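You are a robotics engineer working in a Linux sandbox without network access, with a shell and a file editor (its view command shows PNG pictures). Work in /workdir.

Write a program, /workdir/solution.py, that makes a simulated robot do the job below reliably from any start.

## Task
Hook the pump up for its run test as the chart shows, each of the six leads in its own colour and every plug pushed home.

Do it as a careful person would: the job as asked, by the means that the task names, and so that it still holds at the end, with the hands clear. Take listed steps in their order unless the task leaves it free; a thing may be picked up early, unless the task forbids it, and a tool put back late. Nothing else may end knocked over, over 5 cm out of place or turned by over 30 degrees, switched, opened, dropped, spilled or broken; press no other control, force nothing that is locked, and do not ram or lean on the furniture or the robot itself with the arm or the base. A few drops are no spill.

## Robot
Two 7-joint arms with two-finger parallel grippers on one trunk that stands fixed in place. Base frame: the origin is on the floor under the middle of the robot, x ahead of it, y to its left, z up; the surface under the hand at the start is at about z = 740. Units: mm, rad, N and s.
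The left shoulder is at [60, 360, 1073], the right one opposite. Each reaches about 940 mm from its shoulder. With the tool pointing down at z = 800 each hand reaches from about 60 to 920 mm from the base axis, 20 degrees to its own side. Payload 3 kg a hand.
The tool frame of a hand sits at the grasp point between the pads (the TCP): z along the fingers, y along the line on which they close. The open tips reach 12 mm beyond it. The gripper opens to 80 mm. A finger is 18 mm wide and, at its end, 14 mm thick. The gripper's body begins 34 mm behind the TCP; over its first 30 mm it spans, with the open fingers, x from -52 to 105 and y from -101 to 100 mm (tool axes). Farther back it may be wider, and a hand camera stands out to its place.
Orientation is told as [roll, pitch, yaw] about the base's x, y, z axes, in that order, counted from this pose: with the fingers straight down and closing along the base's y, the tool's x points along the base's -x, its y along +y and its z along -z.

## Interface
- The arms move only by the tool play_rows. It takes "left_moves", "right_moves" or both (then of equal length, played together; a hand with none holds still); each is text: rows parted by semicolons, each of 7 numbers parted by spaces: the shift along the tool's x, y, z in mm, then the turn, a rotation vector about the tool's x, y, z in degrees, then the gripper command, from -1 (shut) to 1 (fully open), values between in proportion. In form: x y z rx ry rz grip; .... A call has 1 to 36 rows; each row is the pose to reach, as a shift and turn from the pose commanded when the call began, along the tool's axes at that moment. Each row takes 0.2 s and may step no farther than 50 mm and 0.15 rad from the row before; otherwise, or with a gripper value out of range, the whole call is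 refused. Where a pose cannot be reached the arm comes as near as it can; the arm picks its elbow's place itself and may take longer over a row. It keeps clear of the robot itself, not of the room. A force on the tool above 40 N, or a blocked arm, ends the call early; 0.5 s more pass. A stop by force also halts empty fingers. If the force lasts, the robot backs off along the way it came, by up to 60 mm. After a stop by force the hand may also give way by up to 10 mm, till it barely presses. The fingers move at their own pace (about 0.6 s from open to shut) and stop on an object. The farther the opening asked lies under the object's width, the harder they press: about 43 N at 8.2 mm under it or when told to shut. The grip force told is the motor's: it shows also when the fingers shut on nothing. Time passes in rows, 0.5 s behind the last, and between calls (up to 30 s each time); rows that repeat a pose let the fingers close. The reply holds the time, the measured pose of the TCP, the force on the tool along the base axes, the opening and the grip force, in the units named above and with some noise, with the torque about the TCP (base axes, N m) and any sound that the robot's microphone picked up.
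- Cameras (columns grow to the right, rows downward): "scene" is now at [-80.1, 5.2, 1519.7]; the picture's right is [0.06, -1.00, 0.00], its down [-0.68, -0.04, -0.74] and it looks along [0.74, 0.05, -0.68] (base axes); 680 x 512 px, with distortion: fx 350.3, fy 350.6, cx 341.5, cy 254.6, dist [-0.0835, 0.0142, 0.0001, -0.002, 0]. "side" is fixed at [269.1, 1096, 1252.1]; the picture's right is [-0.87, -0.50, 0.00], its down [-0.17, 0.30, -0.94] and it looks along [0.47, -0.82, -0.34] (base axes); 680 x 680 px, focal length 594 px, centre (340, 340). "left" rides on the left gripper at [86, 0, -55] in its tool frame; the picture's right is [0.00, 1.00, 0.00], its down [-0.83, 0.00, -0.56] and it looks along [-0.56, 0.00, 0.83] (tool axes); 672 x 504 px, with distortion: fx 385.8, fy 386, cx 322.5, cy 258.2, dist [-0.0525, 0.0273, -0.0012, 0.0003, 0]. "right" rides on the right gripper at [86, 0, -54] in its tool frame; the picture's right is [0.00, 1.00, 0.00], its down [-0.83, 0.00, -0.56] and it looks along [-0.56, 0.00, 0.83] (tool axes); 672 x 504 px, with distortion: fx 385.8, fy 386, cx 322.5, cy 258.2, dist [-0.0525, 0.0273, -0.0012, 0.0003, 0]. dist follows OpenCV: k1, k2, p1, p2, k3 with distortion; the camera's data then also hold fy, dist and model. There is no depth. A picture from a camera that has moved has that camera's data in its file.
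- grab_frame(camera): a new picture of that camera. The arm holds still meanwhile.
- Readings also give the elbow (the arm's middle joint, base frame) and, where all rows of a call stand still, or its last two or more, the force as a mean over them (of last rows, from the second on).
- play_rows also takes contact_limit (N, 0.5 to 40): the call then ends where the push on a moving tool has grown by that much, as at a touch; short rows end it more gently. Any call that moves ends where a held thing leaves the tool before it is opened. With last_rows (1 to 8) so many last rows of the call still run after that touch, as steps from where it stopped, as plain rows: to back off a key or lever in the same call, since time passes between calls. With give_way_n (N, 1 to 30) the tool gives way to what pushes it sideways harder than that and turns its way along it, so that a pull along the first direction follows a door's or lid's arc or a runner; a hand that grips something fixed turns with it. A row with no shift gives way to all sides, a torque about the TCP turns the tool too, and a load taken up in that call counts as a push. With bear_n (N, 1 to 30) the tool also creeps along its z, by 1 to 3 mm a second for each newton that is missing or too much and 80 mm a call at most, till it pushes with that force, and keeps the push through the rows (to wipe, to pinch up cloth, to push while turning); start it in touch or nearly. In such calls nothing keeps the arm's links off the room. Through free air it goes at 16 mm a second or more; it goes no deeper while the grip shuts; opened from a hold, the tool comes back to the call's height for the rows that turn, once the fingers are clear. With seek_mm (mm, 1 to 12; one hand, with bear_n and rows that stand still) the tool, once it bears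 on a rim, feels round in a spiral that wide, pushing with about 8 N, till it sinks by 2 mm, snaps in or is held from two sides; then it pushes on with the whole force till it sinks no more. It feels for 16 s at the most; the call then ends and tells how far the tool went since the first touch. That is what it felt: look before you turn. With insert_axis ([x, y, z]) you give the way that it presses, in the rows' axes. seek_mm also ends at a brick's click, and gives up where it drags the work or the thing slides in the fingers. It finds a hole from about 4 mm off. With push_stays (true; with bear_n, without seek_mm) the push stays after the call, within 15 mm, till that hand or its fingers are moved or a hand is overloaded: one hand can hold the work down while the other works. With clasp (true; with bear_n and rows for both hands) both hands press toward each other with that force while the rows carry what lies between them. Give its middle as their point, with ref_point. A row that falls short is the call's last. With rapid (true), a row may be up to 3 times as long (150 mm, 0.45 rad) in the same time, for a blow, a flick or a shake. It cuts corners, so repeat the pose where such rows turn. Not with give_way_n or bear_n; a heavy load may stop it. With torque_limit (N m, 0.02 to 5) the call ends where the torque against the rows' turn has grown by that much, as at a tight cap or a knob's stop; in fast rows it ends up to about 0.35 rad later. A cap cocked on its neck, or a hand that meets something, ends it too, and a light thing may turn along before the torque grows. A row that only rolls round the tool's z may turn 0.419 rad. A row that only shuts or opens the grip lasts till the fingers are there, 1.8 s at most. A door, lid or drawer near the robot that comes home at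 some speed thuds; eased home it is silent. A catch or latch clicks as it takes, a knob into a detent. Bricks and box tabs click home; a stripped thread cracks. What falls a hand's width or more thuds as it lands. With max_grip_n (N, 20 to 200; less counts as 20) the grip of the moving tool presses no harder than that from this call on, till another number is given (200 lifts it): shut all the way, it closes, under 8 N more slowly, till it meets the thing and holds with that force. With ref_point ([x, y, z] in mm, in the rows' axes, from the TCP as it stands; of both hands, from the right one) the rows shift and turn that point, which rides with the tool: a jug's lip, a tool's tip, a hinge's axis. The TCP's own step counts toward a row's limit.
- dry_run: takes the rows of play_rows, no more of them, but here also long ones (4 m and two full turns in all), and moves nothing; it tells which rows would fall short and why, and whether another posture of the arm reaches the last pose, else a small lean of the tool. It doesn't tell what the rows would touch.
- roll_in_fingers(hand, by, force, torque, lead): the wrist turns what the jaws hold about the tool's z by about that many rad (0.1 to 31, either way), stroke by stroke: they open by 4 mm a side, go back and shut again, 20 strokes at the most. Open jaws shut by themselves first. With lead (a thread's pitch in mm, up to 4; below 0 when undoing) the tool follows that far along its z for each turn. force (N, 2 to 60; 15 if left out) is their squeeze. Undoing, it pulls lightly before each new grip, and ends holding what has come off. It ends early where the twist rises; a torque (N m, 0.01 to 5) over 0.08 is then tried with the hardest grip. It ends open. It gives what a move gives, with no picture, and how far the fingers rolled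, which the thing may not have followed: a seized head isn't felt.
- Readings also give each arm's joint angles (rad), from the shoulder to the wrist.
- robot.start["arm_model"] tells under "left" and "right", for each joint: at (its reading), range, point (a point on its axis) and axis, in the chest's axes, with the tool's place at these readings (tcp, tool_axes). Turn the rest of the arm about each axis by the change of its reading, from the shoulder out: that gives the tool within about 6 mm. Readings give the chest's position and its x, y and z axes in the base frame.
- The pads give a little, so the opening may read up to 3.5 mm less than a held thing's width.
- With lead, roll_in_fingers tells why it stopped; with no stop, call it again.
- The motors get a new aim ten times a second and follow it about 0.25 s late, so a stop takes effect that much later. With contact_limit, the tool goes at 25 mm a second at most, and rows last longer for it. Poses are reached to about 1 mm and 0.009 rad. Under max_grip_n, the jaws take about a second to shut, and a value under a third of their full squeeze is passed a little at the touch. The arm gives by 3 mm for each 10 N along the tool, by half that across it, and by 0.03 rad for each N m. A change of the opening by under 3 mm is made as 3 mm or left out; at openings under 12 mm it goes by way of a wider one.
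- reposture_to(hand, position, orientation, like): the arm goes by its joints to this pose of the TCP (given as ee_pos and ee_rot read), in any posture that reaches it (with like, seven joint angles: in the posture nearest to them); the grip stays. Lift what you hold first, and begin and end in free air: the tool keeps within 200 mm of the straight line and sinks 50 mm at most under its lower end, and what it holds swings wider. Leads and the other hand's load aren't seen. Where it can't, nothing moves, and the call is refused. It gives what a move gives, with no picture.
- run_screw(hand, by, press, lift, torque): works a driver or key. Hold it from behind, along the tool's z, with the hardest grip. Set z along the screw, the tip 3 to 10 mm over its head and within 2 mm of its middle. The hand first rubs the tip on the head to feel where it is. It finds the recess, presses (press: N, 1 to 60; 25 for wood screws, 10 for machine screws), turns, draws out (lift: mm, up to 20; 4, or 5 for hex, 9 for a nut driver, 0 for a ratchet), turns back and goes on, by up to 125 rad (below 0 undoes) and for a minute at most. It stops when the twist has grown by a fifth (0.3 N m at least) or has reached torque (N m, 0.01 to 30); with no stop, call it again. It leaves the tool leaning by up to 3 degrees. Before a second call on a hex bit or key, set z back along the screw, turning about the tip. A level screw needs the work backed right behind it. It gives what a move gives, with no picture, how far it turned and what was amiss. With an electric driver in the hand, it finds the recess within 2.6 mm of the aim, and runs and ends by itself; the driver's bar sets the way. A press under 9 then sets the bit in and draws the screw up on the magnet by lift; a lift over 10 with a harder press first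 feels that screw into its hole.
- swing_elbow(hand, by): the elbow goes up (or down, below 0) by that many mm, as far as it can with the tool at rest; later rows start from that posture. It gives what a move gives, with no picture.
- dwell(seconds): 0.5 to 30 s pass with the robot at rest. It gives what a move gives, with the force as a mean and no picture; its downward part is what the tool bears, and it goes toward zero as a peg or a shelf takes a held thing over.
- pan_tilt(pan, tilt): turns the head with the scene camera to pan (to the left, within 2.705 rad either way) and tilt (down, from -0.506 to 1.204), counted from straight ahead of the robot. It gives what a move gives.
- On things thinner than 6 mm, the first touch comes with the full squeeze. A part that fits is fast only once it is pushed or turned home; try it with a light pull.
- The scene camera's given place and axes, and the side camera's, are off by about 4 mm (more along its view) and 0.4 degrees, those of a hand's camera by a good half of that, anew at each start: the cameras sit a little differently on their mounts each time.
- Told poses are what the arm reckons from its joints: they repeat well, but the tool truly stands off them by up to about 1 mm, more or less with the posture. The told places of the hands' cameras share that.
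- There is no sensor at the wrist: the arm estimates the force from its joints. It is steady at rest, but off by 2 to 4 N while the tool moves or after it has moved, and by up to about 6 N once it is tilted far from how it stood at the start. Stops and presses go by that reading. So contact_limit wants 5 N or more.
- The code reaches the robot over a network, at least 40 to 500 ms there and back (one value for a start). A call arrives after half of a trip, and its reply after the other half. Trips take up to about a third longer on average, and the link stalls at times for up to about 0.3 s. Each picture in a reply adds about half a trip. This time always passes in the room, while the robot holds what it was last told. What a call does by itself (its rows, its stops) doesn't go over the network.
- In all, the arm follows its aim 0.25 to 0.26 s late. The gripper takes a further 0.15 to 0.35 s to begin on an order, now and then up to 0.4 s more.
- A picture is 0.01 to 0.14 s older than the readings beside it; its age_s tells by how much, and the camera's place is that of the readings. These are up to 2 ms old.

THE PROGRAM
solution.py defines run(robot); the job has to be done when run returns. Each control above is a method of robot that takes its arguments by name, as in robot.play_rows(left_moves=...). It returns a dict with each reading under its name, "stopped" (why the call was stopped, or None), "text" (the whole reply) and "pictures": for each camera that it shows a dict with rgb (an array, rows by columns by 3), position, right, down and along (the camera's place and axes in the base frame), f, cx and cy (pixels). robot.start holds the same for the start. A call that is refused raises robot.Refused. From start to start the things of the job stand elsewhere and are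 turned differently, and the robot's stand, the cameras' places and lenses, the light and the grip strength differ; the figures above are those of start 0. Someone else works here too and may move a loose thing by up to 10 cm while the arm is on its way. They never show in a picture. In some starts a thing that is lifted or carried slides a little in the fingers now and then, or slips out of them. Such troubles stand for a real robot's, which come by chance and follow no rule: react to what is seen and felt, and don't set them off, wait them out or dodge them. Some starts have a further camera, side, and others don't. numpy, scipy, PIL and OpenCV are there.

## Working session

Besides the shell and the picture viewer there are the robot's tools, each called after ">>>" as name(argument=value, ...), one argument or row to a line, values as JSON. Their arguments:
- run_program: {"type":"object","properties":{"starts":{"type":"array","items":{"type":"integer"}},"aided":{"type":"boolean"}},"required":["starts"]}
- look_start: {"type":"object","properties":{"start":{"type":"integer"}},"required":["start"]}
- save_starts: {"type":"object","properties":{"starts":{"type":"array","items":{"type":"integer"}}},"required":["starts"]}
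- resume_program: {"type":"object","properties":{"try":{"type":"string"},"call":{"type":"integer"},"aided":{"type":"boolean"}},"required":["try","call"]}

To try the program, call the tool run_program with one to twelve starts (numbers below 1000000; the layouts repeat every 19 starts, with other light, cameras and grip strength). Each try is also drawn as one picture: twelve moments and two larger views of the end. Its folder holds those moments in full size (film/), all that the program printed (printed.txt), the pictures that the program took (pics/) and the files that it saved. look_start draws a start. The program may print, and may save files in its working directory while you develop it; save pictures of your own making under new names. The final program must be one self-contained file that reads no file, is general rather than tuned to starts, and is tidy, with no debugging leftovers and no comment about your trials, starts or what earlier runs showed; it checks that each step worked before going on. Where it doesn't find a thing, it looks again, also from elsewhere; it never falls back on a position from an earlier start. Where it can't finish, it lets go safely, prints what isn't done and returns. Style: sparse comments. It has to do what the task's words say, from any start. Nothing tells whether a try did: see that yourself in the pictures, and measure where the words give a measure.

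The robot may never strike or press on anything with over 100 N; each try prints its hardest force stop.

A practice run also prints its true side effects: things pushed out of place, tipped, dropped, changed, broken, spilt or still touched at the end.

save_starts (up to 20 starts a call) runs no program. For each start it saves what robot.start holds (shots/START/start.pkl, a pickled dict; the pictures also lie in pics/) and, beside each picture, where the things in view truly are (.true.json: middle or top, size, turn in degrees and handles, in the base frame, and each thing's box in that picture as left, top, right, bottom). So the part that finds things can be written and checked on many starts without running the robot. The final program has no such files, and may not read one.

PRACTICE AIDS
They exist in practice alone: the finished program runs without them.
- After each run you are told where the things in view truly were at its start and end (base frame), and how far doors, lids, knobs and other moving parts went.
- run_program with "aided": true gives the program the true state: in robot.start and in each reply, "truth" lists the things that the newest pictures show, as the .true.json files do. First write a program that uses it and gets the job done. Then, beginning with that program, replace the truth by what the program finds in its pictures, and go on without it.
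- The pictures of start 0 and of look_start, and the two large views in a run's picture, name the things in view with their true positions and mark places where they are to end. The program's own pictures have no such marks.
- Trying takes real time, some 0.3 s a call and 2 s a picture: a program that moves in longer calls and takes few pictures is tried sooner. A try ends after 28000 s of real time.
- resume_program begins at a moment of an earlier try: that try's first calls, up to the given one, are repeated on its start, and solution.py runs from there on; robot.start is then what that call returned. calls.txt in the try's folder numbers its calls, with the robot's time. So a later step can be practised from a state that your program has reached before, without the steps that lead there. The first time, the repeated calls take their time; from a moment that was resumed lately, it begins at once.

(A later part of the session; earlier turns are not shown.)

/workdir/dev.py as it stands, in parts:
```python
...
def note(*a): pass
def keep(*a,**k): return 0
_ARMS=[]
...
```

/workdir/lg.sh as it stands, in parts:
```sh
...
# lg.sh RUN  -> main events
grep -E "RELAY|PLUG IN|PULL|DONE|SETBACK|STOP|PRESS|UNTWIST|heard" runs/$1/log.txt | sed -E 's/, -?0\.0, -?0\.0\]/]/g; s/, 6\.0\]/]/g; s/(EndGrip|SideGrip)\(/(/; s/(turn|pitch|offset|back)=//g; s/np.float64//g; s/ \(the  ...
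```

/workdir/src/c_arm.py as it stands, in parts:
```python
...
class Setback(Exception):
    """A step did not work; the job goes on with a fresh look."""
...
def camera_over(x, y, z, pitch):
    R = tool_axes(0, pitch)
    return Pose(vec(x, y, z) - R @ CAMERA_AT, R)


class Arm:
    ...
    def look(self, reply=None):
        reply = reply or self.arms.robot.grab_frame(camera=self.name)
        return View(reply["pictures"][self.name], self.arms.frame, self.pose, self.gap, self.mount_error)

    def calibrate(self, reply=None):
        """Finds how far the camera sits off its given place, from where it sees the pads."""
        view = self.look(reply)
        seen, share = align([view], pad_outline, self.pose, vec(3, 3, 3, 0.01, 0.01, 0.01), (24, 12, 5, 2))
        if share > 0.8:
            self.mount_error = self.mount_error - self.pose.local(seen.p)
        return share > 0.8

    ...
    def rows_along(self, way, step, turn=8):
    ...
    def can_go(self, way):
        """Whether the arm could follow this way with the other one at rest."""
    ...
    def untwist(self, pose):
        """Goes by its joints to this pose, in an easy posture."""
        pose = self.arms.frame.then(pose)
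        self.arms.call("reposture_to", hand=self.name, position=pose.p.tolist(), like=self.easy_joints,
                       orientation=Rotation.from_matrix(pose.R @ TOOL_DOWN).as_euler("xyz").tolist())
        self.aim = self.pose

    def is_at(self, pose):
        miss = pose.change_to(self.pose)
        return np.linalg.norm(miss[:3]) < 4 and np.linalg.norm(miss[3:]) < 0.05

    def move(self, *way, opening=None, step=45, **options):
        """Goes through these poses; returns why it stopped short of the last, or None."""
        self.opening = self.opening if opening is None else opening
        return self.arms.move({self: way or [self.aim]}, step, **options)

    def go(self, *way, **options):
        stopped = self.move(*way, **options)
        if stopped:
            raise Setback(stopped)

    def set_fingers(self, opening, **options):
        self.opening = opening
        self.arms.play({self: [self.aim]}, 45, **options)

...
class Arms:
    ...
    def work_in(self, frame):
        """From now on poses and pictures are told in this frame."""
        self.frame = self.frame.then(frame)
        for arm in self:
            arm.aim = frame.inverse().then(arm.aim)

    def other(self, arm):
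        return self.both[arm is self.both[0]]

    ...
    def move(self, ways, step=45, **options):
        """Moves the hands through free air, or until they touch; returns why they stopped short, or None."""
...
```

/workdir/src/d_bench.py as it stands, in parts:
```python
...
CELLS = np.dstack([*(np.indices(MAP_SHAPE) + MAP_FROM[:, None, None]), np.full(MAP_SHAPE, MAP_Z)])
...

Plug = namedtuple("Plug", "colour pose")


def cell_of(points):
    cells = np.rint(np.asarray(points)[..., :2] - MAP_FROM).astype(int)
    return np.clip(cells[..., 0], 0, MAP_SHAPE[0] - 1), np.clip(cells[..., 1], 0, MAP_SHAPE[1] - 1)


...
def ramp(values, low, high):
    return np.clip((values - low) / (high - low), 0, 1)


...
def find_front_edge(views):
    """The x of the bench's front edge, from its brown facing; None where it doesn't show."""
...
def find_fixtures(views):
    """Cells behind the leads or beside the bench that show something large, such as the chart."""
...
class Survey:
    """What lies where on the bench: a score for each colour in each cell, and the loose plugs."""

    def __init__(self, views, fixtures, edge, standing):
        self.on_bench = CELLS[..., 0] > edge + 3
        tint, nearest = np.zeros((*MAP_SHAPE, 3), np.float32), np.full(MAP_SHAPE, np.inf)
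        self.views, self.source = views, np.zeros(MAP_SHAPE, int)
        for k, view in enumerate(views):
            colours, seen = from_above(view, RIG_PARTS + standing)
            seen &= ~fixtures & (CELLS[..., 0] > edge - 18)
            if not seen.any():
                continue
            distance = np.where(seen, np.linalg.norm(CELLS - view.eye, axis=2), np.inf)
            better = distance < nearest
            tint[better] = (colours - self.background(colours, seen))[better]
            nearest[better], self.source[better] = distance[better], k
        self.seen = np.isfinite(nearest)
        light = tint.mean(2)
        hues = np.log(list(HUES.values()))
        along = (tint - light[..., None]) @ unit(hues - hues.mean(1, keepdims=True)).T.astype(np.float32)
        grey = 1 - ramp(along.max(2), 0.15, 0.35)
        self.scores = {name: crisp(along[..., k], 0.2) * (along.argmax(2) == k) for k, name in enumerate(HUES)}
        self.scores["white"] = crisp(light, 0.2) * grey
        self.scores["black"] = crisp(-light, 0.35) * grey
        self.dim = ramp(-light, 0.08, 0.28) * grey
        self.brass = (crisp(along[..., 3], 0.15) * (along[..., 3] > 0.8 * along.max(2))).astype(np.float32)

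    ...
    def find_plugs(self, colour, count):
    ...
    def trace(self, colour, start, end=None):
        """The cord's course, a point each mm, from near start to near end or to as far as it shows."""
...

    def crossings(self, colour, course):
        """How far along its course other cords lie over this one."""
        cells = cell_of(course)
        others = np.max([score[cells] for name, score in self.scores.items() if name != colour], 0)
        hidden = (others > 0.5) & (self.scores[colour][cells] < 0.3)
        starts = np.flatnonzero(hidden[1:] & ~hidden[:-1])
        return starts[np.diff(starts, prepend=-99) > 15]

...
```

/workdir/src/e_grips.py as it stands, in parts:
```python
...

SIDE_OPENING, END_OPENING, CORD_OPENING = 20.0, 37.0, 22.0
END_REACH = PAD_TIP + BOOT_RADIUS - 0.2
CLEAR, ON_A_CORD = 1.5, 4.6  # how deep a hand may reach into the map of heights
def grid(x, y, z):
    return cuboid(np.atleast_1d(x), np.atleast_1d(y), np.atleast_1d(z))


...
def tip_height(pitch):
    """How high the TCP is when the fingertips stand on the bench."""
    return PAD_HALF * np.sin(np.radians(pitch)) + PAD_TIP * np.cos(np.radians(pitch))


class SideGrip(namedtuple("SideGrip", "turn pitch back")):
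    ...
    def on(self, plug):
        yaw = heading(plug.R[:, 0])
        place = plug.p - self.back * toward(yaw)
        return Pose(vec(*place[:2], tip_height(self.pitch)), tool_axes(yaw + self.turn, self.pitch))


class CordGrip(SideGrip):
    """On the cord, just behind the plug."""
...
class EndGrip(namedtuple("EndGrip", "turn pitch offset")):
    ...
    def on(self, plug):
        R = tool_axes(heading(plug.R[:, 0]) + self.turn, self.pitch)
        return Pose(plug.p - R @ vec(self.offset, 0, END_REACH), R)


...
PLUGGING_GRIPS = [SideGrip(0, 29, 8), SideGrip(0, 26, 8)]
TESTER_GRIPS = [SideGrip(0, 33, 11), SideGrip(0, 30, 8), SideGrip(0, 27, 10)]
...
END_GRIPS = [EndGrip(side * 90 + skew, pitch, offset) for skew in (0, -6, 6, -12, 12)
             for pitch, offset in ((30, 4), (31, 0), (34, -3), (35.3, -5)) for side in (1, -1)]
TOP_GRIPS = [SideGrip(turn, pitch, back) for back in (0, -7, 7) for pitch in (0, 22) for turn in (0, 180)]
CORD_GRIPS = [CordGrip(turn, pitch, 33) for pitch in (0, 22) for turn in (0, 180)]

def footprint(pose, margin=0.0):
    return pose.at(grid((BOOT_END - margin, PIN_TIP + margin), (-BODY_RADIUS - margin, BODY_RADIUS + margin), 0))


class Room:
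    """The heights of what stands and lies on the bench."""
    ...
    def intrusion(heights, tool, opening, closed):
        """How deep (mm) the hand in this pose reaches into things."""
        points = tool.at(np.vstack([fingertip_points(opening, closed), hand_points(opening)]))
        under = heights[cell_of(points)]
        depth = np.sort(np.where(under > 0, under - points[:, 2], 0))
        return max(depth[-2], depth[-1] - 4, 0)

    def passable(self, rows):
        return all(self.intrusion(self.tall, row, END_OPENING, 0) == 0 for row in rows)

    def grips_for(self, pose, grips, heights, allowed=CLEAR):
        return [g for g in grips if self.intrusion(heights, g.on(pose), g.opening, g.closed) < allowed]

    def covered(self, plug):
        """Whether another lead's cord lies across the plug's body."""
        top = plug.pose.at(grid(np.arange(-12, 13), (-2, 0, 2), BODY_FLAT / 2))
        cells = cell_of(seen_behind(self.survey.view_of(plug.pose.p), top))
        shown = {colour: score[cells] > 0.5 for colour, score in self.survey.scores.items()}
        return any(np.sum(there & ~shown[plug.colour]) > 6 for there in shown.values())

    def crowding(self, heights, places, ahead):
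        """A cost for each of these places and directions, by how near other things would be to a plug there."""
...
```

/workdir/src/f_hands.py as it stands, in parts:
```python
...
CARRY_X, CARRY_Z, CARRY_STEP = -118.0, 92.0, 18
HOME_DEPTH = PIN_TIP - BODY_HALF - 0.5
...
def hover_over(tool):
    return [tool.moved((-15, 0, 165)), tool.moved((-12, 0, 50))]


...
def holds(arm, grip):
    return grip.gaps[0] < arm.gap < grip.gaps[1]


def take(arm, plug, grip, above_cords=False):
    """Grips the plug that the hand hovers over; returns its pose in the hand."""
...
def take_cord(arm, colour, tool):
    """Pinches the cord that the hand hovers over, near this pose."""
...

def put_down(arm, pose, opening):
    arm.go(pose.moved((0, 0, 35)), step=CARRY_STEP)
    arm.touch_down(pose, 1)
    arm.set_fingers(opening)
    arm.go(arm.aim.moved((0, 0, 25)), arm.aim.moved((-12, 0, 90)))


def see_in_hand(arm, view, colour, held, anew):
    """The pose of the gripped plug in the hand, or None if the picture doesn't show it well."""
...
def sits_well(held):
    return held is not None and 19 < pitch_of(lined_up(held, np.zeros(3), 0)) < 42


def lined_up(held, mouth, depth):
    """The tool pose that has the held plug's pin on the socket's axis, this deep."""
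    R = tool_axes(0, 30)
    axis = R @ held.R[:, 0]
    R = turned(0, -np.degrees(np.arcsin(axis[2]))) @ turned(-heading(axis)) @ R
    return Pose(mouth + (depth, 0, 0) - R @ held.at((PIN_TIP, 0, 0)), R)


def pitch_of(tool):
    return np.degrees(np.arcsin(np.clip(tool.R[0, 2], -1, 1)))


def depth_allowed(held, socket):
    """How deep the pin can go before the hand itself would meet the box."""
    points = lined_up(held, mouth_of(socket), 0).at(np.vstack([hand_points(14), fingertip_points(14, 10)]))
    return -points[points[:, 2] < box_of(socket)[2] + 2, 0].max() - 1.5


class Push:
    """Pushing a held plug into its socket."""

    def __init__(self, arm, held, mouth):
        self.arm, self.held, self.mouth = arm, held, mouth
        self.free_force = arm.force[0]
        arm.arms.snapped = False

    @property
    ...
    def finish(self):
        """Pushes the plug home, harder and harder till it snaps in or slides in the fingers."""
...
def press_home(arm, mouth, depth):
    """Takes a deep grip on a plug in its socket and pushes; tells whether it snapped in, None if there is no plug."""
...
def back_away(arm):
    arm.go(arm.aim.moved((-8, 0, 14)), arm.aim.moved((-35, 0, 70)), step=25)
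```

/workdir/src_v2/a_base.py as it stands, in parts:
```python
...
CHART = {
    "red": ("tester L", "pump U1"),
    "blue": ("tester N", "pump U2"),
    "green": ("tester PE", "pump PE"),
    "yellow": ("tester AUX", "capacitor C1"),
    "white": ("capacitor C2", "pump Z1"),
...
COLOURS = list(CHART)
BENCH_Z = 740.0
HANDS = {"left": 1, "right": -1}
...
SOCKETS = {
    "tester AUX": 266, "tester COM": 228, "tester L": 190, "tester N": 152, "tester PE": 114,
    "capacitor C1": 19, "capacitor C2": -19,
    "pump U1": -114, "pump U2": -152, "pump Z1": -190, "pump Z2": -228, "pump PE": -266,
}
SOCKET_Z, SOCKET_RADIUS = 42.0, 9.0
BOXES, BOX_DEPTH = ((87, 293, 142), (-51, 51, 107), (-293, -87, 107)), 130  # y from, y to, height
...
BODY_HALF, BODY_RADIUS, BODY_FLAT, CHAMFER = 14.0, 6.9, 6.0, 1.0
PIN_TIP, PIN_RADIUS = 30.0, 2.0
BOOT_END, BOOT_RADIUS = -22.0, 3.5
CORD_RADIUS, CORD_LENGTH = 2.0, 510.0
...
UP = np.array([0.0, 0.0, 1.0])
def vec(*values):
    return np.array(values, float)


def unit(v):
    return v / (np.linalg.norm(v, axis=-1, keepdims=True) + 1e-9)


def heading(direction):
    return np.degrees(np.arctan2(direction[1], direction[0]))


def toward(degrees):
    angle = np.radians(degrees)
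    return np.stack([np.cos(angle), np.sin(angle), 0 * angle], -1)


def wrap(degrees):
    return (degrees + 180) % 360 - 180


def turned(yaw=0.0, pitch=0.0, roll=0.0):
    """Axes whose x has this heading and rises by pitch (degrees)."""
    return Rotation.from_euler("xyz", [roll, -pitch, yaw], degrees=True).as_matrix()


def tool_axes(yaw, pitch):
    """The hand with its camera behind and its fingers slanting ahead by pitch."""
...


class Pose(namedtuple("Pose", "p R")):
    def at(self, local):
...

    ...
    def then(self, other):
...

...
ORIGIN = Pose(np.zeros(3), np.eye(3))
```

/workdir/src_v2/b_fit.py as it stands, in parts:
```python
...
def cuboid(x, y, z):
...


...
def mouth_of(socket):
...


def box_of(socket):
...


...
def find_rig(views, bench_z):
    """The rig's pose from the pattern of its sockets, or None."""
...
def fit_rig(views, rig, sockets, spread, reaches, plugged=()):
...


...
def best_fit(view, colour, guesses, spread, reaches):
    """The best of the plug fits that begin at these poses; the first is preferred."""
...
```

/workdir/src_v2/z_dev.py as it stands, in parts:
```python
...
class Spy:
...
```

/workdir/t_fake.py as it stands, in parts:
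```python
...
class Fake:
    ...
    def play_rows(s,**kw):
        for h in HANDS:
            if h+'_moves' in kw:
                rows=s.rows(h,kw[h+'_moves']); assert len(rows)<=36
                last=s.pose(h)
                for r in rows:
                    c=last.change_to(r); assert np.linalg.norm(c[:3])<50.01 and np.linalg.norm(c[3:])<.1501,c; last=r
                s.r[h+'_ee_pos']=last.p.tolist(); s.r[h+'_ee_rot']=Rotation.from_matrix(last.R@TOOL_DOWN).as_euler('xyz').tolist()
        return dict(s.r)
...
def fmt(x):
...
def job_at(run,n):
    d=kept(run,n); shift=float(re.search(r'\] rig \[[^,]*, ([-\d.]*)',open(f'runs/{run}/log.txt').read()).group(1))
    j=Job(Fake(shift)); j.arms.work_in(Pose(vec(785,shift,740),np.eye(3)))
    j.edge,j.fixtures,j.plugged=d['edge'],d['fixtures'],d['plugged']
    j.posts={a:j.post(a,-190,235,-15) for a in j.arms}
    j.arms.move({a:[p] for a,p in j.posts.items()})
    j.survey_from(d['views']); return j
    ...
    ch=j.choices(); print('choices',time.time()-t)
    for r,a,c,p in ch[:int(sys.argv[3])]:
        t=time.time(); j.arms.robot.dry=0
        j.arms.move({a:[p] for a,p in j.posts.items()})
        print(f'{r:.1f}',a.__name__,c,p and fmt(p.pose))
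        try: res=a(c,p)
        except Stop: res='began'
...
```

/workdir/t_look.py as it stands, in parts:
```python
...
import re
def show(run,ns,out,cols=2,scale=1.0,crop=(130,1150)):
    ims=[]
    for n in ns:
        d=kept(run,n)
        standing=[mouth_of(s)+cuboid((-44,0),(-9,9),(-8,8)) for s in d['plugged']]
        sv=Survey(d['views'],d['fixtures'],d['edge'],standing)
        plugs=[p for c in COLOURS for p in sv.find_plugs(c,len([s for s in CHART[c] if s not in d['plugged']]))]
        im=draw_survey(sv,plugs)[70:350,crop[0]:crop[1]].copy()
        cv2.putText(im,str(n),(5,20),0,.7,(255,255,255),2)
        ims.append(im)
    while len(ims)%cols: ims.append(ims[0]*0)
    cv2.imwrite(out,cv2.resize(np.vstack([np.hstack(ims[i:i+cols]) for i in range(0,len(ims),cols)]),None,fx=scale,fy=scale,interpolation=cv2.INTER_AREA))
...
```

View /workdir/v/sv.png

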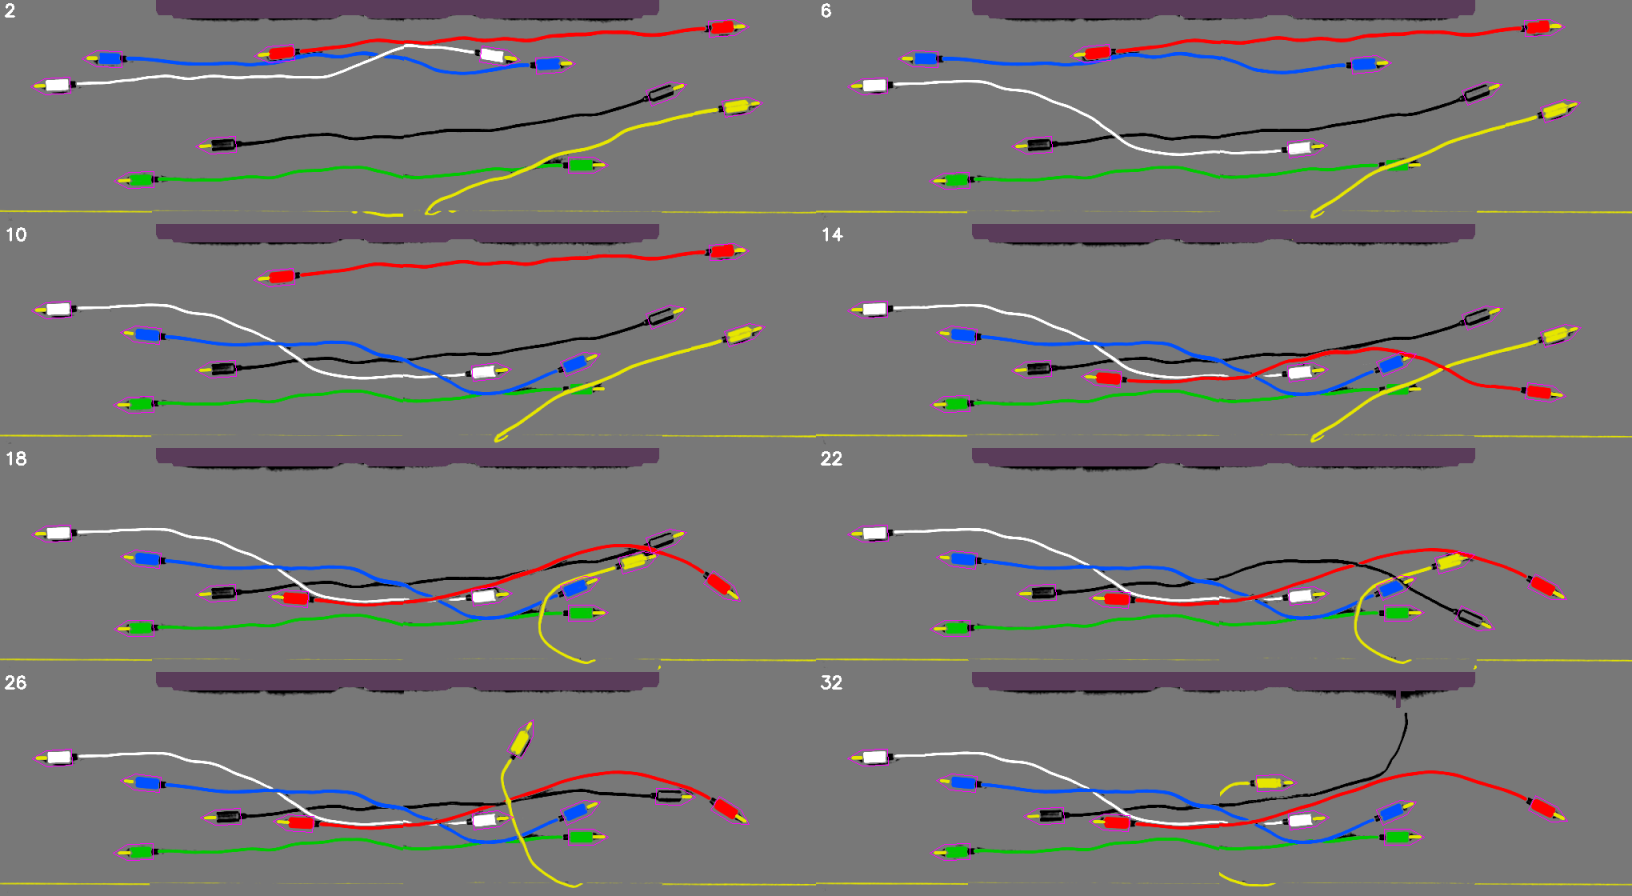

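```bash
cd /workdir; cat > src/g_job.py <<'E'
# ---------------------------------------------------------------- the job

COLOUR_OF = {socket: colour for colour, sockets in CHART.items() for socket in sockets}
MOST_STEPS, MOST_TRIES = 80, 6
NEAR_BOXES_X, WEDGED_X = -104, -12


def plugging_grips(socket):
    return TESTER_GRIPS if socket.startswith("tester") else PLUGGING_GRIPS


def way_to_socket(tool, socket):
    """From the grip on a plug up, along the boxes and down to where the camera sees both plug and socket."""
    mouth, (low, high, _) = mouth_of(socket), box_of(socket)
    showing = Pose(mouth + (-100, np.copysign(57, (low + high) / 2 - mouth[1]), 22), tool_axes(0, pitch_of(tool)))
    return [tool.moved((0, 0, 45)), Pose(vec(min(tool.p[0], CARRY_X), tool.p[1], CARRY_Z), tool.R),
            Pose(vec(CARRY_X, showing.p[1], CARRY_Z), showing.R), showing]


class Job:
    def __init__(self, robot):
        self.arms = Arms(robot)
        _ARMS.append(self.arms)  #dev
        self.plugged = {}  # socket: whether its plug is known to be home
        self.tries = Counter()
        self.busy = None

    # ------------------------------------------------------------ looking

    def post(self, arm, x, y, pitch):
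        """A pose for looking at the bench, y mm to the arm's own side of the rig's middle, or as near as it reaches."""
        y = max(y, 20 - arm.side * self.arms.frame.p[1])
        return camera_over(x, y * arm.side, 350, pitch)

    def views_from(self, poses):
        for arm in poses:
            arm.opening = 80
        ways = {arm: [Pose(vec(*arm.aim.p[:2], max(arm.aim.p[2], 170)), arm.aim.R), pose] for arm, pose in poses.items()}
        if self.arms.move(ways):
            for arm, pose in poses.items():
                if not arm.is_at(pose):
                    note("UNTWIST", arm.name, arm.pose, pose)  #dev
                    arm.untwist(arm.rest)
            self.arms.move({arm: [pose] for arm, pose in poses.items()})
        return [arm.look() for arm in poses]

    def set_up(self):
        arms, start = self.arms, self.arms.readings
        uncalibrated = [arm for arm in arms if not arm.calibrate(start)]
        views = [arm.look(start) for arm in arms]
        rig = find_rig(views, BENCH_Z)
        for shift in (0, 200, -200):
            if rig is None:
                views = self.views_from({arm: camera_over(420, 230 * arm.side + shift, BENCH_Z + 370, 0) for arm in arms})
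                rig = find_rig(views, BENCH_Z)
        if rig is None:
            raise Setback("the sockets are nowhere to be seen")
        arms.work_in(fit_rig(views, rig, SOCKETS, vec(5, 5, 2, 0.01, 0.01, 0.5), (8, 4, 2))[0])
        views = self.views_from({arm: self.post(arm, -345, 250, 0) for arm in arms})
        for arm in uncalibrated:
            arm.calibrate()
        self.edge = find_front_edge(views) or -200
        self.posts = {arm: self.post(arm, -190, 235, -15) for arm in arms}
        self.fixtures = find_fixtures(views + self.views_from(self.posts))
        note("frame", arms.frame, "edge", self.edge, keep("setup", views=views, fixtures=self.fixtures))  #dev

    def look_over(self):
        """Finds the loose plugs, from further poses too if some are missing."""
        views = self.views_from(self.posts)
        self.survey_from(views)
        if sum(plug.seen for plug in self.plugs) + len(self.plugged) < len(SOCKETS):
            views += self.views_from({arm: self.post(arm, -250, 420, -8) for arm in self.arms})
            self.survey_from(views)
        note("survey", keep("survey", views=views, plugged=dict(self.plugged), edge=self.edge, fixtures=self.fixtures, tries=dict(self.tries)), sum(p.seen for p in self.plugs), "loose", len(self.plugged), "in")  #dev

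    def survey_from(self, views):
        survey = Survey(views, self.fixtures, self.edge, self.plugged)
        self.plugs = [plug for colour in COLOURS for plug in survey.loose_ends(colour)]
        self.room = Room(survey, [plug for plug in self.plugs if plug.seen], self.plugged, self.fixtures)
        for plug in self.room.plugs:
            plug.grip, plug.crowded = self.room.best_grip(plug, plugging_grips(plug.socket))

    def inspect(self):
        """Looks closely at the plugs in their sockets; returns the mouths and depths of those to press again."""
        doubtful = {}
        for low, high, _ in BOXES:
            sockets = [socket for socket, y in SOCKETS.items() if low < y < high]
            for x, z, pitch in ((-128, 205, -6), (-170, 240, 0)):
                pose = camera_over(x, (low + high) / 2, z, pitch)
                way = [pose.moved((-30, 0, 60)), pose]
                arm = self.hand_for(way, pose.p[1])
                if arm:
                    self.start_with(arm, way, 80)
                    doubtful.update(self.judge(arm.look(), sockets))
                    arm.go(way[0])
                    break
        return doubtful

    def judge(self, view, sockets):
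        rig, _ = fit_rig([view], ORIGIN, sockets, vec(1.5, 1.5, 1.5, 0.01, 0.01, 0.2), (5, 3, 2), self.plugged)
        note("inspect", keep("inspect", view=view, rig=rig), rig, _)  #dev
        for socket in set(sockets) & set(self.plugged):
            mouth, presses = rig.at(mouth_of(socket)), self.tries["press", socket]
            depth, share = depth_in_socket(view, COLOUR_OF[socket], mouth)
            note("  look", socket, depth, share, self.plugged[socket])  #dev
            looks_home = depth > HOME_DEPTH - 1.3 and share > 0.4
            self.plugged[socket] |= looks_home and presses > 0
            if not (looks_home and self.plugged[socket]) and presses < (2 if self.plugged[socket] else 4):
                yield socket, (mouth, min(depth, HOME_DEPTH) if share > 0.4 else HOME_DEPTH)

    # ------------------------------------------------------------ choosing

    def hand_for(self, way, y):
        """The hand that can go this way, by preference the one on the side of y."""
        for arm in sorted(self.arms, key=lambda arm: -arm.side * self.arms.frame.at((0, y, 0))[1]):
            in_range = all(arm.side * self.arms.frame.at(pose.p)[1] > -260 for pose in way)
            if in_range and self.room.passable(arm.rows_along(way, 25, 10)) and arm.can_go(way):
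                return arm
        return None

    def hand_to_plug_in(self, tool, socket):
        way = way_to_socket(tool, socket)
        at_socket = Pose(mouth_of(socket) + (-30, 0, 30), way[-1].R)
        return self.hand_for([*hover_over(tool), tool, *way, at_socket], (tool.p[1] + at_socket.p[1]) / 2)

    def start_with(self, arm, way, opening, later=()):
        """Sets one hand on its way, and takes the other aside if they would come close."""
        self.busy, arm.opening = arm, opening
        idle = self.arms.other(arm)
        if min(idle.side * (idle.aim.p[1] - pose.p[1]) for pose in (*way, *later)) < 370:
            idle.go(idle.rest)
        arm.go(way[0])
        arm.go(*way[1:], step=25)

    def place_cost(self, socket, heights, places, ahead):
        """How ill these places and directions suit a plug that waits to go into this socket."""
        x, y = places[:, 0], places[:, 1]
        own_y, socket_y = (self.arms.frame.at(points)[..., 1] for points in (places, mouth_of(socket)))
        reached = [(side * socket_y > -140) & (side * own_y > np.where(side * ahead[:, 1] > 0, -20, -140))
                   for side in HANDS.values()]
        return (self.room.crowding(heights, places, ahead) + 5 * ~np.any(reached, 0)
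                + 0.06 * np.maximum(self.edge + 50 - x, 0) + 0.025 * np.maximum(x + 165, 0) * (np.abs(y) < 345)
                + 0.005 * np.maximum(260 - np.abs(y), 0))

    def parking_costs(self, plug, heights, places, yaws):
        here, ahead, twin = plug.pose.p, toward(yaws), plug.twin
        moved, turn = np.linalg.norm(places - here, axis=1), np.abs(wrap(yaws - heading(plug.pose.R[:, 0])))
        span, reach = np.linalg.norm((places - plug.other_end)[:, :2], axis=1), CORD_LENGTH + 15 - 45 * plug.anchored
        cost = (self.place_cost(plug.socket, heights, places, ahead) + 0.002 * moved + 0.008 * turn
                + 3 * ((moved < 40) & (turn < 30)) + 1.5 * (np.sum(ahead * (places - plug.other_end), 1) < 0)
                + 0.01 * np.maximum(min(np.linalg.norm(here - plug.other_end), reach - 30) - span, 0))
        trail = places[:, None] + np.linspace(0.06, 0.5, 23)[:, None] * (plug.other_end - places)[:, None]
        for neighbour in self.room.plugs:
            if neighbour.colour != plug.colour:
                cost += 0.04 * np.maximum(30 - np.linalg.norm((trail - neighbour.pose.p)[..., :2], axis=2).min(1), 0)
        drag = np.maximum(span - reach, 0)
        if not (twin and twin.near_boxes):
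            return cost + (1 if plug.anchored else 0.05) * drag
        if twin.wedged:
            cost += 0.25 * np.maximum(twin.pose.p[0] + drag * (places[:, 0] - twin.pose.p[0]) / span + 28, 0)
        spots, away = places[:len(places) // 2], np.sign(twin.pose.p[1] - here[1])
        apart = np.linalg.norm(places[:, None] - spots, axis=2) * (away * (spots[:, 1] - places[:, 1:2]) > 0)
        later = self.place_cost(twin.socket, heights, spots, toward(np.full(len(spots), 84 * away)))
        return cost + 0.008 * drag + np.min(later + 0.01 * np.maximum(510 - apart, 0) + 9 * (apart > CORD_LENGTH + 35), 1)

    def parking_places(self, plug, heights):
        """Poses in which the plug would lie ready to be plugged in, best first."""
        spots = grid(np.arange(self.edge + 28, CARRY_X + 3, 6), np.arange(-492, 493, 12), BODY_FLAT)
        places, yaws = np.vstack([spots, spots]), np.repeat((84, -84), len(spots))
        cost = self.parking_costs(plug, heights, places, yaws)
        for _ in range(12):
            best = np.argmin(cost)
            place = Pose(places[best], turned(yaws[best]))
            grips = self.room.grips_for(place, plugging_grips(plug.socket), heights, ON_A_CORD)
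            note("   park", place, cost[best], len(grips))  #dev
            if grips and self.hand_to_plug_in(grips[0].on(place), plug.socket):
                yield place
            cost[(np.linalg.norm(places - place.p, axis=1) < 30) & (yaws == yaws[best])] = np.inf

    def steps_for(self, plug):
        """What could be done with this plug, each with its rank: the lowest goes first."""
        if not plug.seen:
            return [(0 if plug.hanging else 9.5 if plug.anchored else 14, self.lift_out)]
        twin, burden = plug.twin, self.room.survey.burden(plug)
        rank = 10 - 3 * plug.exposure - 1.5 * (plug.colour == "black") + 0.7 * burden - 0.4 * plug.anchored
        moving = rank + 2.6
        if plug.near_boxes:
            moving = 2 + plug.pose.p[0] / 100 + 0.4 * burden + 2 * plug.wedged
        if twin and twin.wedged:
            moving = min(moving, 2.1 + 0.4 * burden)
        steps = [(moving, self.relay), (moving + 3.5, self.lift_out)]
        if plug.grip:
            if twin:
                drag = np.linalg.norm(mouth_of(plug.socket) - (70, 0, 0) - plug.other_end) - 420
                rank += max(drag, 0) / 100 + (not twin.seen)
                rank -= max(3 * (twin.exposure - plug.exposure) - 0.3, 0) * (twin.grip is not None)
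            steps.append((rank + 0.6 * plug.crowded, self.plug_in))
        return steps

    def choices(self):
        steps = [(rank + 1.8 * self.tries[action.__name__, plug.socket], action, plug)
                 for plug in self.plugs for rank, action in self.steps_for(plug)]
        return sorted(steps, key=lambda step: step[0])

    # ------------------------------------------------------------ the steps: each returns False if it can't begin

    def plug_in(self, plug):
        grip, tool, mouth = plug.grip, plug.grip.on(plug.pose), mouth_of(plug.socket)
        arm, way = self.hand_to_plug_in(tool, plug.socket), way_to_socket(tool, plug.socket)
        if arm is None:
            return False
        note("PLUG IN", plug.colour, plug.socket, arm.name, plug.pose, grip, "crowded" * plug.crowded)  #dev
        self.start_with(arm, hover_over(tool), grip.opening, [way[-1], Pose(mouth, way[-1].R)])
        held = take(arm, plug, grip, plug.crowded)
        taken = arm.aim
        arm.go(taken.moved((0, 0, 45)), *way[1:], step=CARRY_STEP)
        view = arm.look()
        rig, share = fit_rig([view], ORIGIN, [plug.socket], vec(0.01, 2, 2, 0.01, 0.01, 0.01), (8, 4, 2))
        mouth = rig.at(mouth) if share > 0.55 else mouth
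        note("mouth", mouth - mouth_of(plug.socket), share, "F", arm.force)  #dev
        held = see_in_hand(arm, view, plug.colour, held, True) or (held if plug.colour == "black" else None)
        if sits_well(held):
            arm.go(lined_up(held, mouth, -45).moved((0, 0, 18)), lined_up(held, mouth, -12).moved((0, 0, 12)), step=12)
            if self.insert(arm, plug, held, mouth):
                return True
            arm.go(arm.aim.moved((-20, 0, 20)), step=12)
        arm.go(way[2], way[1], step=CARRY_STEP)
        put_down(arm, taken, grip.opening)
        raise Setback("the plug sat badly in the fingers")

    def insert(self, arm, plug, held, mouth):
        black = plug.colour == "black"
        for attempt, (dy, dz) in enumerate(((0, 0), (0, 0), (0, -1.8), (0, 1.8), (1.8, 0), (-1.8, 0))):
            aim = mouth + (0, dy, dz)
            arm.go(lined_up(held, aim, -8).moved((0, 0, SOCKET_RADIUS * black)), step=20)
            seen = see_in_hand(arm, arm.look(), plug.colour, held, attempt > 0 or arm.gap < 11.4)
            held = seen if sits_well(seen) else held
            allowed = depth_allowed(held, plug.socket)
            if allowed < 6 or (attempt and held is not seen and not black):
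                return False
            arm.go(lined_up(held, aim, -3), step=20)
            push = Push(arm, held, aim)
            note("tip", arm.pose.then(held).at((PIN_TIP, 0, 0)) - aim, "allowed", allowed, "pitch", pitch_of(arm.pose))  #dev
            if push.start(min(allowed, 10.5)):
                self.plugged[plug.socket] = False
                self.plugged[plug.socket] = push.finish() if allowed > HOME_DEPTH else self.arms.snapped
                depth = min(push.depth, HOME_DEPTH - 2)
                push.let_go()
                if not self.plugged[plug.socket]:
                    self.press(arm, plug.socket, aim, depth)
                back_away(arm)
                note("DONE", plug.socket, self.plugged.get(plug.socket))  #dev
                return True
            arm.go(lined_up(held, aim, -6), step=20)
        return False

    def press(self, arm, socket, mouth, depth):
        snapped = press_home(arm, mouth, depth)
        if snapped is None:
            del self.plugged[socket]
        else:
            self.plugged[socket] |= snapped

    def press_again(self, socket, mouth, depth):
        way = [Pose(mouth + offset, tool_axes(0, 38)) for offset in ((-75, 0, 110), (depth - 45, 0, 28))]
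        self.tries["press", socket] += 1
        arm = self.hand_for(way, mouth[1])
        if arm:
            note("PRESS", socket, depth)  #dev
            self.start_with(arm, way, SIDE_OPENING)
            self.press(arm, socket, mouth, depth)
            back_away(arm)

    def carrying_grips(self, plug):
        """One grip of each kind and direction that has room and is in reach; after each try another comes first."""
        grips, heights = {}, self.room.heights(plug)
        for kind in (CORD_GRIPS,) if self.room.covered(plug) else (END_GRIPS, TOP_GRIPS, CORD_GRIPS):
            fitting = self.room.grips_for(plug.pose, kind, heights)
            for grip in sorted(fitting, key=lambda grip: abs(wrap(heading(plug.pose.R[:, 0]) + square(grip).turn))):
                grips.setdefault((type(grip), square(grip).turn), grip)
        tools = {grip: grip.on(plug.pose) for grip in grips.values()}
        grips = [grip for grip, tool in tools.items() if self.hand_for([*hover_over(tool), tool], tool.p[1])]
        first = (self.tries["relay", plug.socket] - 1) % max(len(grips), 1)
        return grips[first:] + grips[:first]

    def relay(self, plug):
        """Carries a plug that can't be plugged in from where it lies to where it can."""
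        grips, heights = self.carrying_grips(plug), self.room.heights(plug, plug.colour)
        for place in self.parking_places(plug, heights) if grips else ():
            for grip in grips:
                tool, target = grip.on(plug.pose), square(grip).on(place)
                carry = [tool.moved((-3, 0, 14)), tool.moved((-12, 0, 60)), target.moved((0, 0, 65))]
                fits = self.room.grips_for(place, [square(grip)], heights, ON_A_CORD)
                arm = fits and self.hand_for([*hover_over(tool), tool, *carry, target], tool.p[1])
                if arm:
                    note("RELAY", plug.colour, arm.name, plug.pose, "to", place, grip)  #dev
                    self.start_with(arm, hover_over(tool), grip.opening, [target])
                    take(arm, plug, grip)
                    arm.go(arm.aim.moved((-3, 0, 14)), *carry[1:], step=CARRY_STEP)
                    if not holds(arm, grip):
                        raise Setback("the plug slipped out")
                    put_down(arm, target, grip.opening)
                    return True
        return False

    def lift_out(self, plug):
        """Lifts a plug that is hidden, hemmed in or off the bench by its cord, and lays it down in the open."""
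        pinches = list(islice(self.room.pinches(plug), 8))
        places = list(islice(self.parking_places(plug, self.room.heights(plug, plug.colour)), 4)) if pinches else []
        for along, tool in pinches:
            for place in places:
                way = way_by_cord(plug, along, tool, place)
                arm = self.hand_for([*hover_over(tool), tool, *way], tool.p[1])
                if arm:
                    note("LIFT", plug.colour, arm.name, "pinch", tool, along, "of", len(plug.course), "+", plug.unseen_cord, "to", place, "via", *way[1:])  #dev
                    self.start_with(arm, hover_over(tool), CordGrip.opening, way)
                    take_cord(arm, plug.colour, tool)
                    if arm.move(*way, step=15, contact_limit=14):
                        raise Setback("the cord didn't follow")
                    arm.set_fingers(CordGrip.opening)
                    arm.go(arm.aim.moved((0, 0, 90)), step=25)
                    return True
        return False

    # ------------------------------------------------------------ the whole

    def let_go(self):
        """Lowers what the busy hand may hold, opens it and lifts it clear."""
        arm = self.busy
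        if arm is None:
            return
        arm.aim = arm.pose
        if arm.opening == 0:
            in_socket = arm.pose.p[0] > -42 and 30 < arm.pose.p[2] < 62 and arm.gap < 15
            if arm.gap > 1 and arm.pose.p[2] > 30 and not in_socket:
                over = vec(np.clip(arm.aim.p[0], self.edge + 60, CARRY_X), *arm.aim.p[1:])
                arm.move(Pose(over, arm.aim.R), Pose(vec(*over[:2], 34), arm.aim.R), step=15, contact_limit=14)
                arm.move(arm.aim.moved((0, 0, -16)), step=2, contact_limit=5)
            arm.set_fingers(max(arm.gap + 9, SIDE_OPENING))
        for shift in ((-4, 0, 90), (-40, 0, 30), (-4, 0, 90)):
            if arm.pose.p[2] < 95:
                arm.move(arm.aim.moved(shift), step=15, contact_limit=14)

    def step(self):
        """Does the next thing that needs doing; tells whether there was one."""
        self.look_over()
        for _, action, plug in self.choices():
            key = action.__name__, plug.socket
            if self.tries[key] < MOST_TRIES:
                self.tries[key] += 1
                if action(plug):
                    return True
                self.tries[key] -= 1
        doubtful = self.inspect()
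        for socket, (mouth, depth) in doubtful.items():
            self.press_again(socket, mouth, depth)
        return bool(doubtful)

    def work(self):
        self.set_up()
        for _ in range(MOST_STEPS):
            try:
                if not self.step():
                    break
            except (Setback, self.arms.robot.Refused) as setback:
                print("Trying anew:", setback)
                note("SETBACK", setback)  #dev
                self.let_go()
            self.busy = None
        for arm in self.arms:
            arm.opening = 80
        self.arms.move({arm: [post] for arm, post in self.posts.items()})


def run(robot):
    robot = Spy(robot)  #dev
    job = Job(robot)
    try:
        job.work()
    except (Setback, robot.Refused) as setback:
        print("Stopped:", setback)
    undone = [f"{COLOUR_OF[socket]} plug in {socket}" for socket in SOCKETS if not job.plugged.get(socket)]
    print("Not done: " + ", ".join(undone) if undone else "All six leads are plugged home.")
E
python3 - <<'E'
def sub(path, old, new):
    s=open(path).read(); assert s.count(old)==1,(path,old,s.count(old)); open(path,'w').write(s.replace(old,new))
sub('src/g_job.py','NEAR_BOXES_X, WEDGED_X = -104, -12\n','')
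B='src/d_bench.py'
sub(B,'''Plug = namedtuple("Plug", "colour pose")

''','''
class Plug:
    """A loose plug: where it lies or its cord is lost from sight, where it belongs and how its cord runs."""

    def __init__(self, colour, pose, seen=True, unseen_cord=0, hanging=False):
        self.colour, self.pose, self.seen, self.unseen_cord, self.hanging = colour, pose, seen, unseen_cord, hanging
        self.socket = self.twin = self.other_end = self.anchored = self.course = self.grip = self.crowded = None

    @property
    def boot(self):
        return self.pose.at((BOOT_END, 0, 0))

    @property
    def near_boxes(self):
        """Whether it must be moved before leads hang over it."""
        return self.seen and self.pose.p[0] > -104 and self.grip is None

    @property
    def wedged(self):
        return self.near_boxes and self.pose.p[0] > -12 and abs(self.pose.p[1]) < 330

    @property
    def exposure(self):
        """How surely other leads, once plugged in, would hem it in: from 0 to 1."""
        x, y = self.pose.p[0], abs(self.pose.p[1])
        return max((1 - ramp(y, 170, 320)) * (0.6 + 0.4 * ramp(x, -215, -190)), 0.7 * (x > -152 and y < 345))

''')
sub(B,'''    def __init__(self, views, fixtures, edge, standing):
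        self.on_bench = CELLS[..., 0] > edge + 3
''','''    def __init__(self, views, fixtures, edge, plugged):
        self.edge, self.plugged, self.on_bench = edge, plugged, CELLS[..., 0] > edge + 3
        standing = [mouth_of(socket) + cuboid((-44, 0), (-9, 9), (-8, 8)) for socket in plugged]
''')
s=open(B).read()
a=s.index('    def crossings(')
s=s[:a]+'''    def lost_end(self, colour, start):
        """Stands for a plug that doesn't show: where its cord, followed from start, is lost from sight."""
        course = self.trace(colour, start)
        if len(course) < 60:
            return []
        ahead, hanging = unit(course[-1] - course[-12]), course[-1, 0] < self.edge + 15
        pose = Pose(course[-1] - BOOT_END * ahead, turned(heading(ahead)))
        return [Plug(colour, pose, False, np.clip(CORD_LENGTH - len(course), 0, 330 if hanging else 100), hanging)]

    def loose_ends(self, colour):
        """The plugs of this lead that aren't in their sockets yet, from left to right."""
        free = [socket for socket in CHART[colour] if socket not in self.plugged]
        plugs = self.find_plugs(colour, len(free))
        ends = [mouth_of(socket) + (-40, 0, 0) for socket in CHART[colour] if socket in self.plugged]
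        ends += [plug.boot for plug in plugs]
        if len(plugs) < len(free):
            ends = ends or list(self.trace(colour, vec(-120, 0, 0))[-1:])
            plugs += self.lost_end(colour, ends[0]) if ends else []
        plugs.sort(key=lambda plug: -plug.pose.p[1])
        for plug, socket in zip(plugs, free):
            plug.socket, plug.anchored = socket, len(free) == 1
            plug.twin = next((other for other in plugs if other is not plug), None)
            plug.other_end = plug.twin.boot if plug.twin else ends[0]
            plug.course = self.trace(colour, plug.other_end, plug.boot)
        return plugs

    def burden(self, plug):
        """How much the cords that lie over its own would be disturbed if this plug were lifted."""
        cells = cell_of(plug.course)
        others = np.max([score[cells] for name, score in self.scores.items() if name != plug.colour], 0)
        hidden = (others > 0.5) & (self.scores[plug.colour][cells] < 0.3)
        crossings = np.flatnonzero(hidden[1:] & ~hidden[:-1])
        return np.sum((crossings[np.diff(crossings, prepend=-99) > 15] / CORD_LENGTH) ** 2)

    notes = []  #dev


'''
open(B,'w').write(s)
G='src/e_grips.py'
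sub(G,'SIDE_OPENING, END_OPENING, CORD_OPENING = 20.0, 37.0, 22.0','SIDE_OPENING, END_OPENING = 20.0, 37.0')
sub(G,'''def footprint(''','''def square(grip):
    return grip._replace(turn=90 * round(grip.turn / 90))


def footprint(''')
sub(G,'''    def covered(self, plug):''','''    def best_grip(self, plug, grips):
        """The first of these grips that has room at this plug, if any, and whether cords lie in its way."""
        heights = self.heights(plug)
        for allowed in () if self.covered(plug) else (CLEAR, ON_A_CORD):
            for grip in self.grips_for(plug.pose, grips, heights, allowed):
                return grip, allowed > CLEAR
        return None, True

    def pinches(self, plug):
        """Places along the plug's cord and hand poses that have room to pinch it there, from the plug back."""
        heights, course = self.heights(None, plug.colour), plug.course
        along = len(course) - 16
        while along > 30:
            found = False
            if course[along, 0] > self.survey.edge + 14 and self.cords[plug.colour][cell_of(course[along])]:
                yaw = heading(course[along + 7] - course[along - 7])
                for turn, pitch in ((0, 0), (180, 0), (0, 22), (180, 22), (30, 20), (-30, 20), (150, 20), (-150, 20)):
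                    tool = Pose(vec(*course[along, :2], tip_height(pitch)), tool_axes(yaw + turn, pitch))
                    if self.intrusion(heights, tool, CordGrip.opening + 3, 0) < CLEAR:
                        found = True
                        yield along, tool
            along -= 40 if found else 5

    def covered(self, plug):''')
H='src/f_hands.py'
sub(H,'''def put_down(''','''def way_by_cord(plug, along, tool, place):
    """From the pinch on a cord up till its plug dangles, over this place, and down so that the plug lies over."""
    tail, ahead = len(plug.course) - along + plug.unseen_cord - BOOT_END, place.R[:, 0]
    R = turned(heading(ahead) - heading(plug.course[along + 7] - plug.course[along - 7])) @ tool.R
    lift, leash = (tail + 35) * UP, along - 10 if plug.anchored else np.inf
    way = [tool.moved(lift), Pose(place.p - min(tail, 45) * ahead + lift, R),
           Pose(place.p - (20 + 0.6 * tail) * ahead + 20 * UP, R)]
    slack = [min(leash - np.linalg.norm(pose.p - plug.other_end), 0) for pose in way]
    return [tool.moved(35 * UP)] + [pose.moved(s * unit(pose.p - plug.other_end)) for pose, s in zip(way, slack)]


def put_down(''')
sub(H,'''    return np.degrees(np.arcsin(np.clip(tool.R[0, 2], -1, 1)))''','''    return np.degrees(np.arcsin(np.clip(-tool.R[2, 0], -1, 1)))''')
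sub(H,'''class Push:''','''def depth_in_socket(view, colour, mouth):
    """How deep the picture shows a plug in this socket, and how well it bears that out."""
    guesses = [Pose(mouth + (depth - PIN_TIP, 0, 0), turned(0, 0, roll)) for depth in (HOME_DEPTH, 11, 6) for roll in (0, 30)]
    pose, share = best_fit(view, colour, guesses, vec(2.5, 1, 0.2, 10, 1, 2), (5, 3, 2))
    return pose.at((PIN_TIP, 0, 0))[0] - mouth[0], share


class Push:''')
E
python3 - <<'E'
import os; os.chdir('/workdir')
import sys; sys.path.insert(0,'.')
from dev import *
print([round(pitch_of(Pose(vec(0,0,0),tool_axes(y,30))),1) for y in (0,84,-84,170)])
E
python3 - <<'E'
s=open('/workdir/t_fake.py').read()
s=s.replace("r'\\] rig \\[","r'\\] (?:rig|frame) \\[").replace("for r,a,c,p in ch","for r,a,p in ch").replace("a.__name__,c,p and fmt(p.pose))","a.__name__,p.colour,fmt(p.pose),p.socket); j.tries[a.__name__,p.socket]+=1").replace("res=a(c,p)","res=a(p)")
s=s.replace("    j.posts=","    j.tries.update(d.get('tries',{}))\n    j.posts=")
s=s.replace('''        for h in HANDS:
            if h+'_moves' in kw:
                q=None
''','''        assert len(kw['left_moves'].split(';'))==len(kw['right_moves'].split(';'))<=36
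        for h in HANDS:
            if h+'_moves' in kw:
                q=None
''')
open('/workdir/t_fake.py','w').write(s)
s=open('/workdir/t_look.py').read()
s=s.replace("d['edge'],standing)","d['edge'],d['plugged'])").replace("plugs=[p for c in COLOURS for p in sv.find_plugs(c,len([s for s in CHART[c] if s not in d['plugged']]))]","plugs=[p for c in COLOURS for p in sv.loose_ends(c) if p.seen]")
open('/workdir/t_look.py','w').write(s)
E
sed -i 's/RELAY|PLUG IN|PULL/RELAY|PLUG IN|LIFT/' lg.sh
python3 t_fake.py 012_start4 2 3; python3 t_fake.py 012_start18 2 5
```

```text
[np.float64(30.0), np.float64(30.0), np.float64(30.0), np.float64(30.0)]
survey 1.3554744720458984
choices 0.0016567707061767578
0.0 lift_out yellow [-249.0, -9.0, 4.0][118.5, -0.0] tester AUX
    LIFT yellow right pinch [-228.0, -48.0, 12.0][-63.4, -0.0] 358 of 379 + 129.00 to [-120.0, 84.0, 6.0][84.0, -0.0] via [-228.0, -48.0, 219.0][-63.4, -0.0] [-125.0, 39.0, 213.0][-96.0, -0.0] [-133.0, -39.0, 26.0][-96.0, -0.0]
    -> began 0.3s dry 5
1.5 relay white [-51.0, -108.0, 6.0][-98.8, -0.0] pump Z1
    RELAY white right [-51.0, -108.0, 6.0][-98.8, -0.0] to [-168.0, -96.0, 6.0][-84.0, -0.0] EndGrip(turn=90, pitch=30, offset=4)
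    -> began 0.2s dry 3
1.5 relay blue [-55.0, 373.0, 6.0][89.0, -0.0] tester N
    RELAY blue left [-55.0, 373.0, 6.0][89.0, -0.0] to [-120.0, 372.0, 6.0][84.0, -0.0] EndGrip(turn=-90, pitch=30, offset=4)
    -> began 0.6s dry 6
survey 0.9746565818786621
choices 0.0018756389617919922
1.3 relay blue [-74.0, -281.0, 6.0][-95.1, -0.0] pump U2
    -> False 1.0s dry 13
1.3 relay red [-66.0, -364.0, 6.0][-95.6, 0.0] pump U1
    RELAY red right [-66.0, -364.0, 6.0][-95.6, 0.0] to [-148.0, -480.0, 6.0][84.0, -0.0] SideGrip(turn=180, pitch=0, back=0)
    -> began 1.3s dry 20
1.8 relay blue [-19.0, 267.0, 6.0][83.8, -0.0] tester N
    RELAY blue right [-19.0, 267.0, 6.0][83.8, -0.0] to [-124.0, 264.0, 6.0][84.0, -0.0] EndGrip(turn=-90, pitch=31, offset=0)
    -> began 0.4s dry 3
3.9 relay red [-7.0, 184.0, 6.0][83.4, 0.0] tester L
    RELAY red right [-7.0, 184.0, 6.0][83.4, 0.0] to [-124.0, 264.0, 6.0][84.0, -0.0] EndGrip(turn=-84, pitch=35.3, offset=-5)
    -> began 0.4s dry 3
4.8 lift_out blue [-74.0, -281.0, 6.0][-95.1, -0.0] pump U2
    -> False 0.4s dry 0
```

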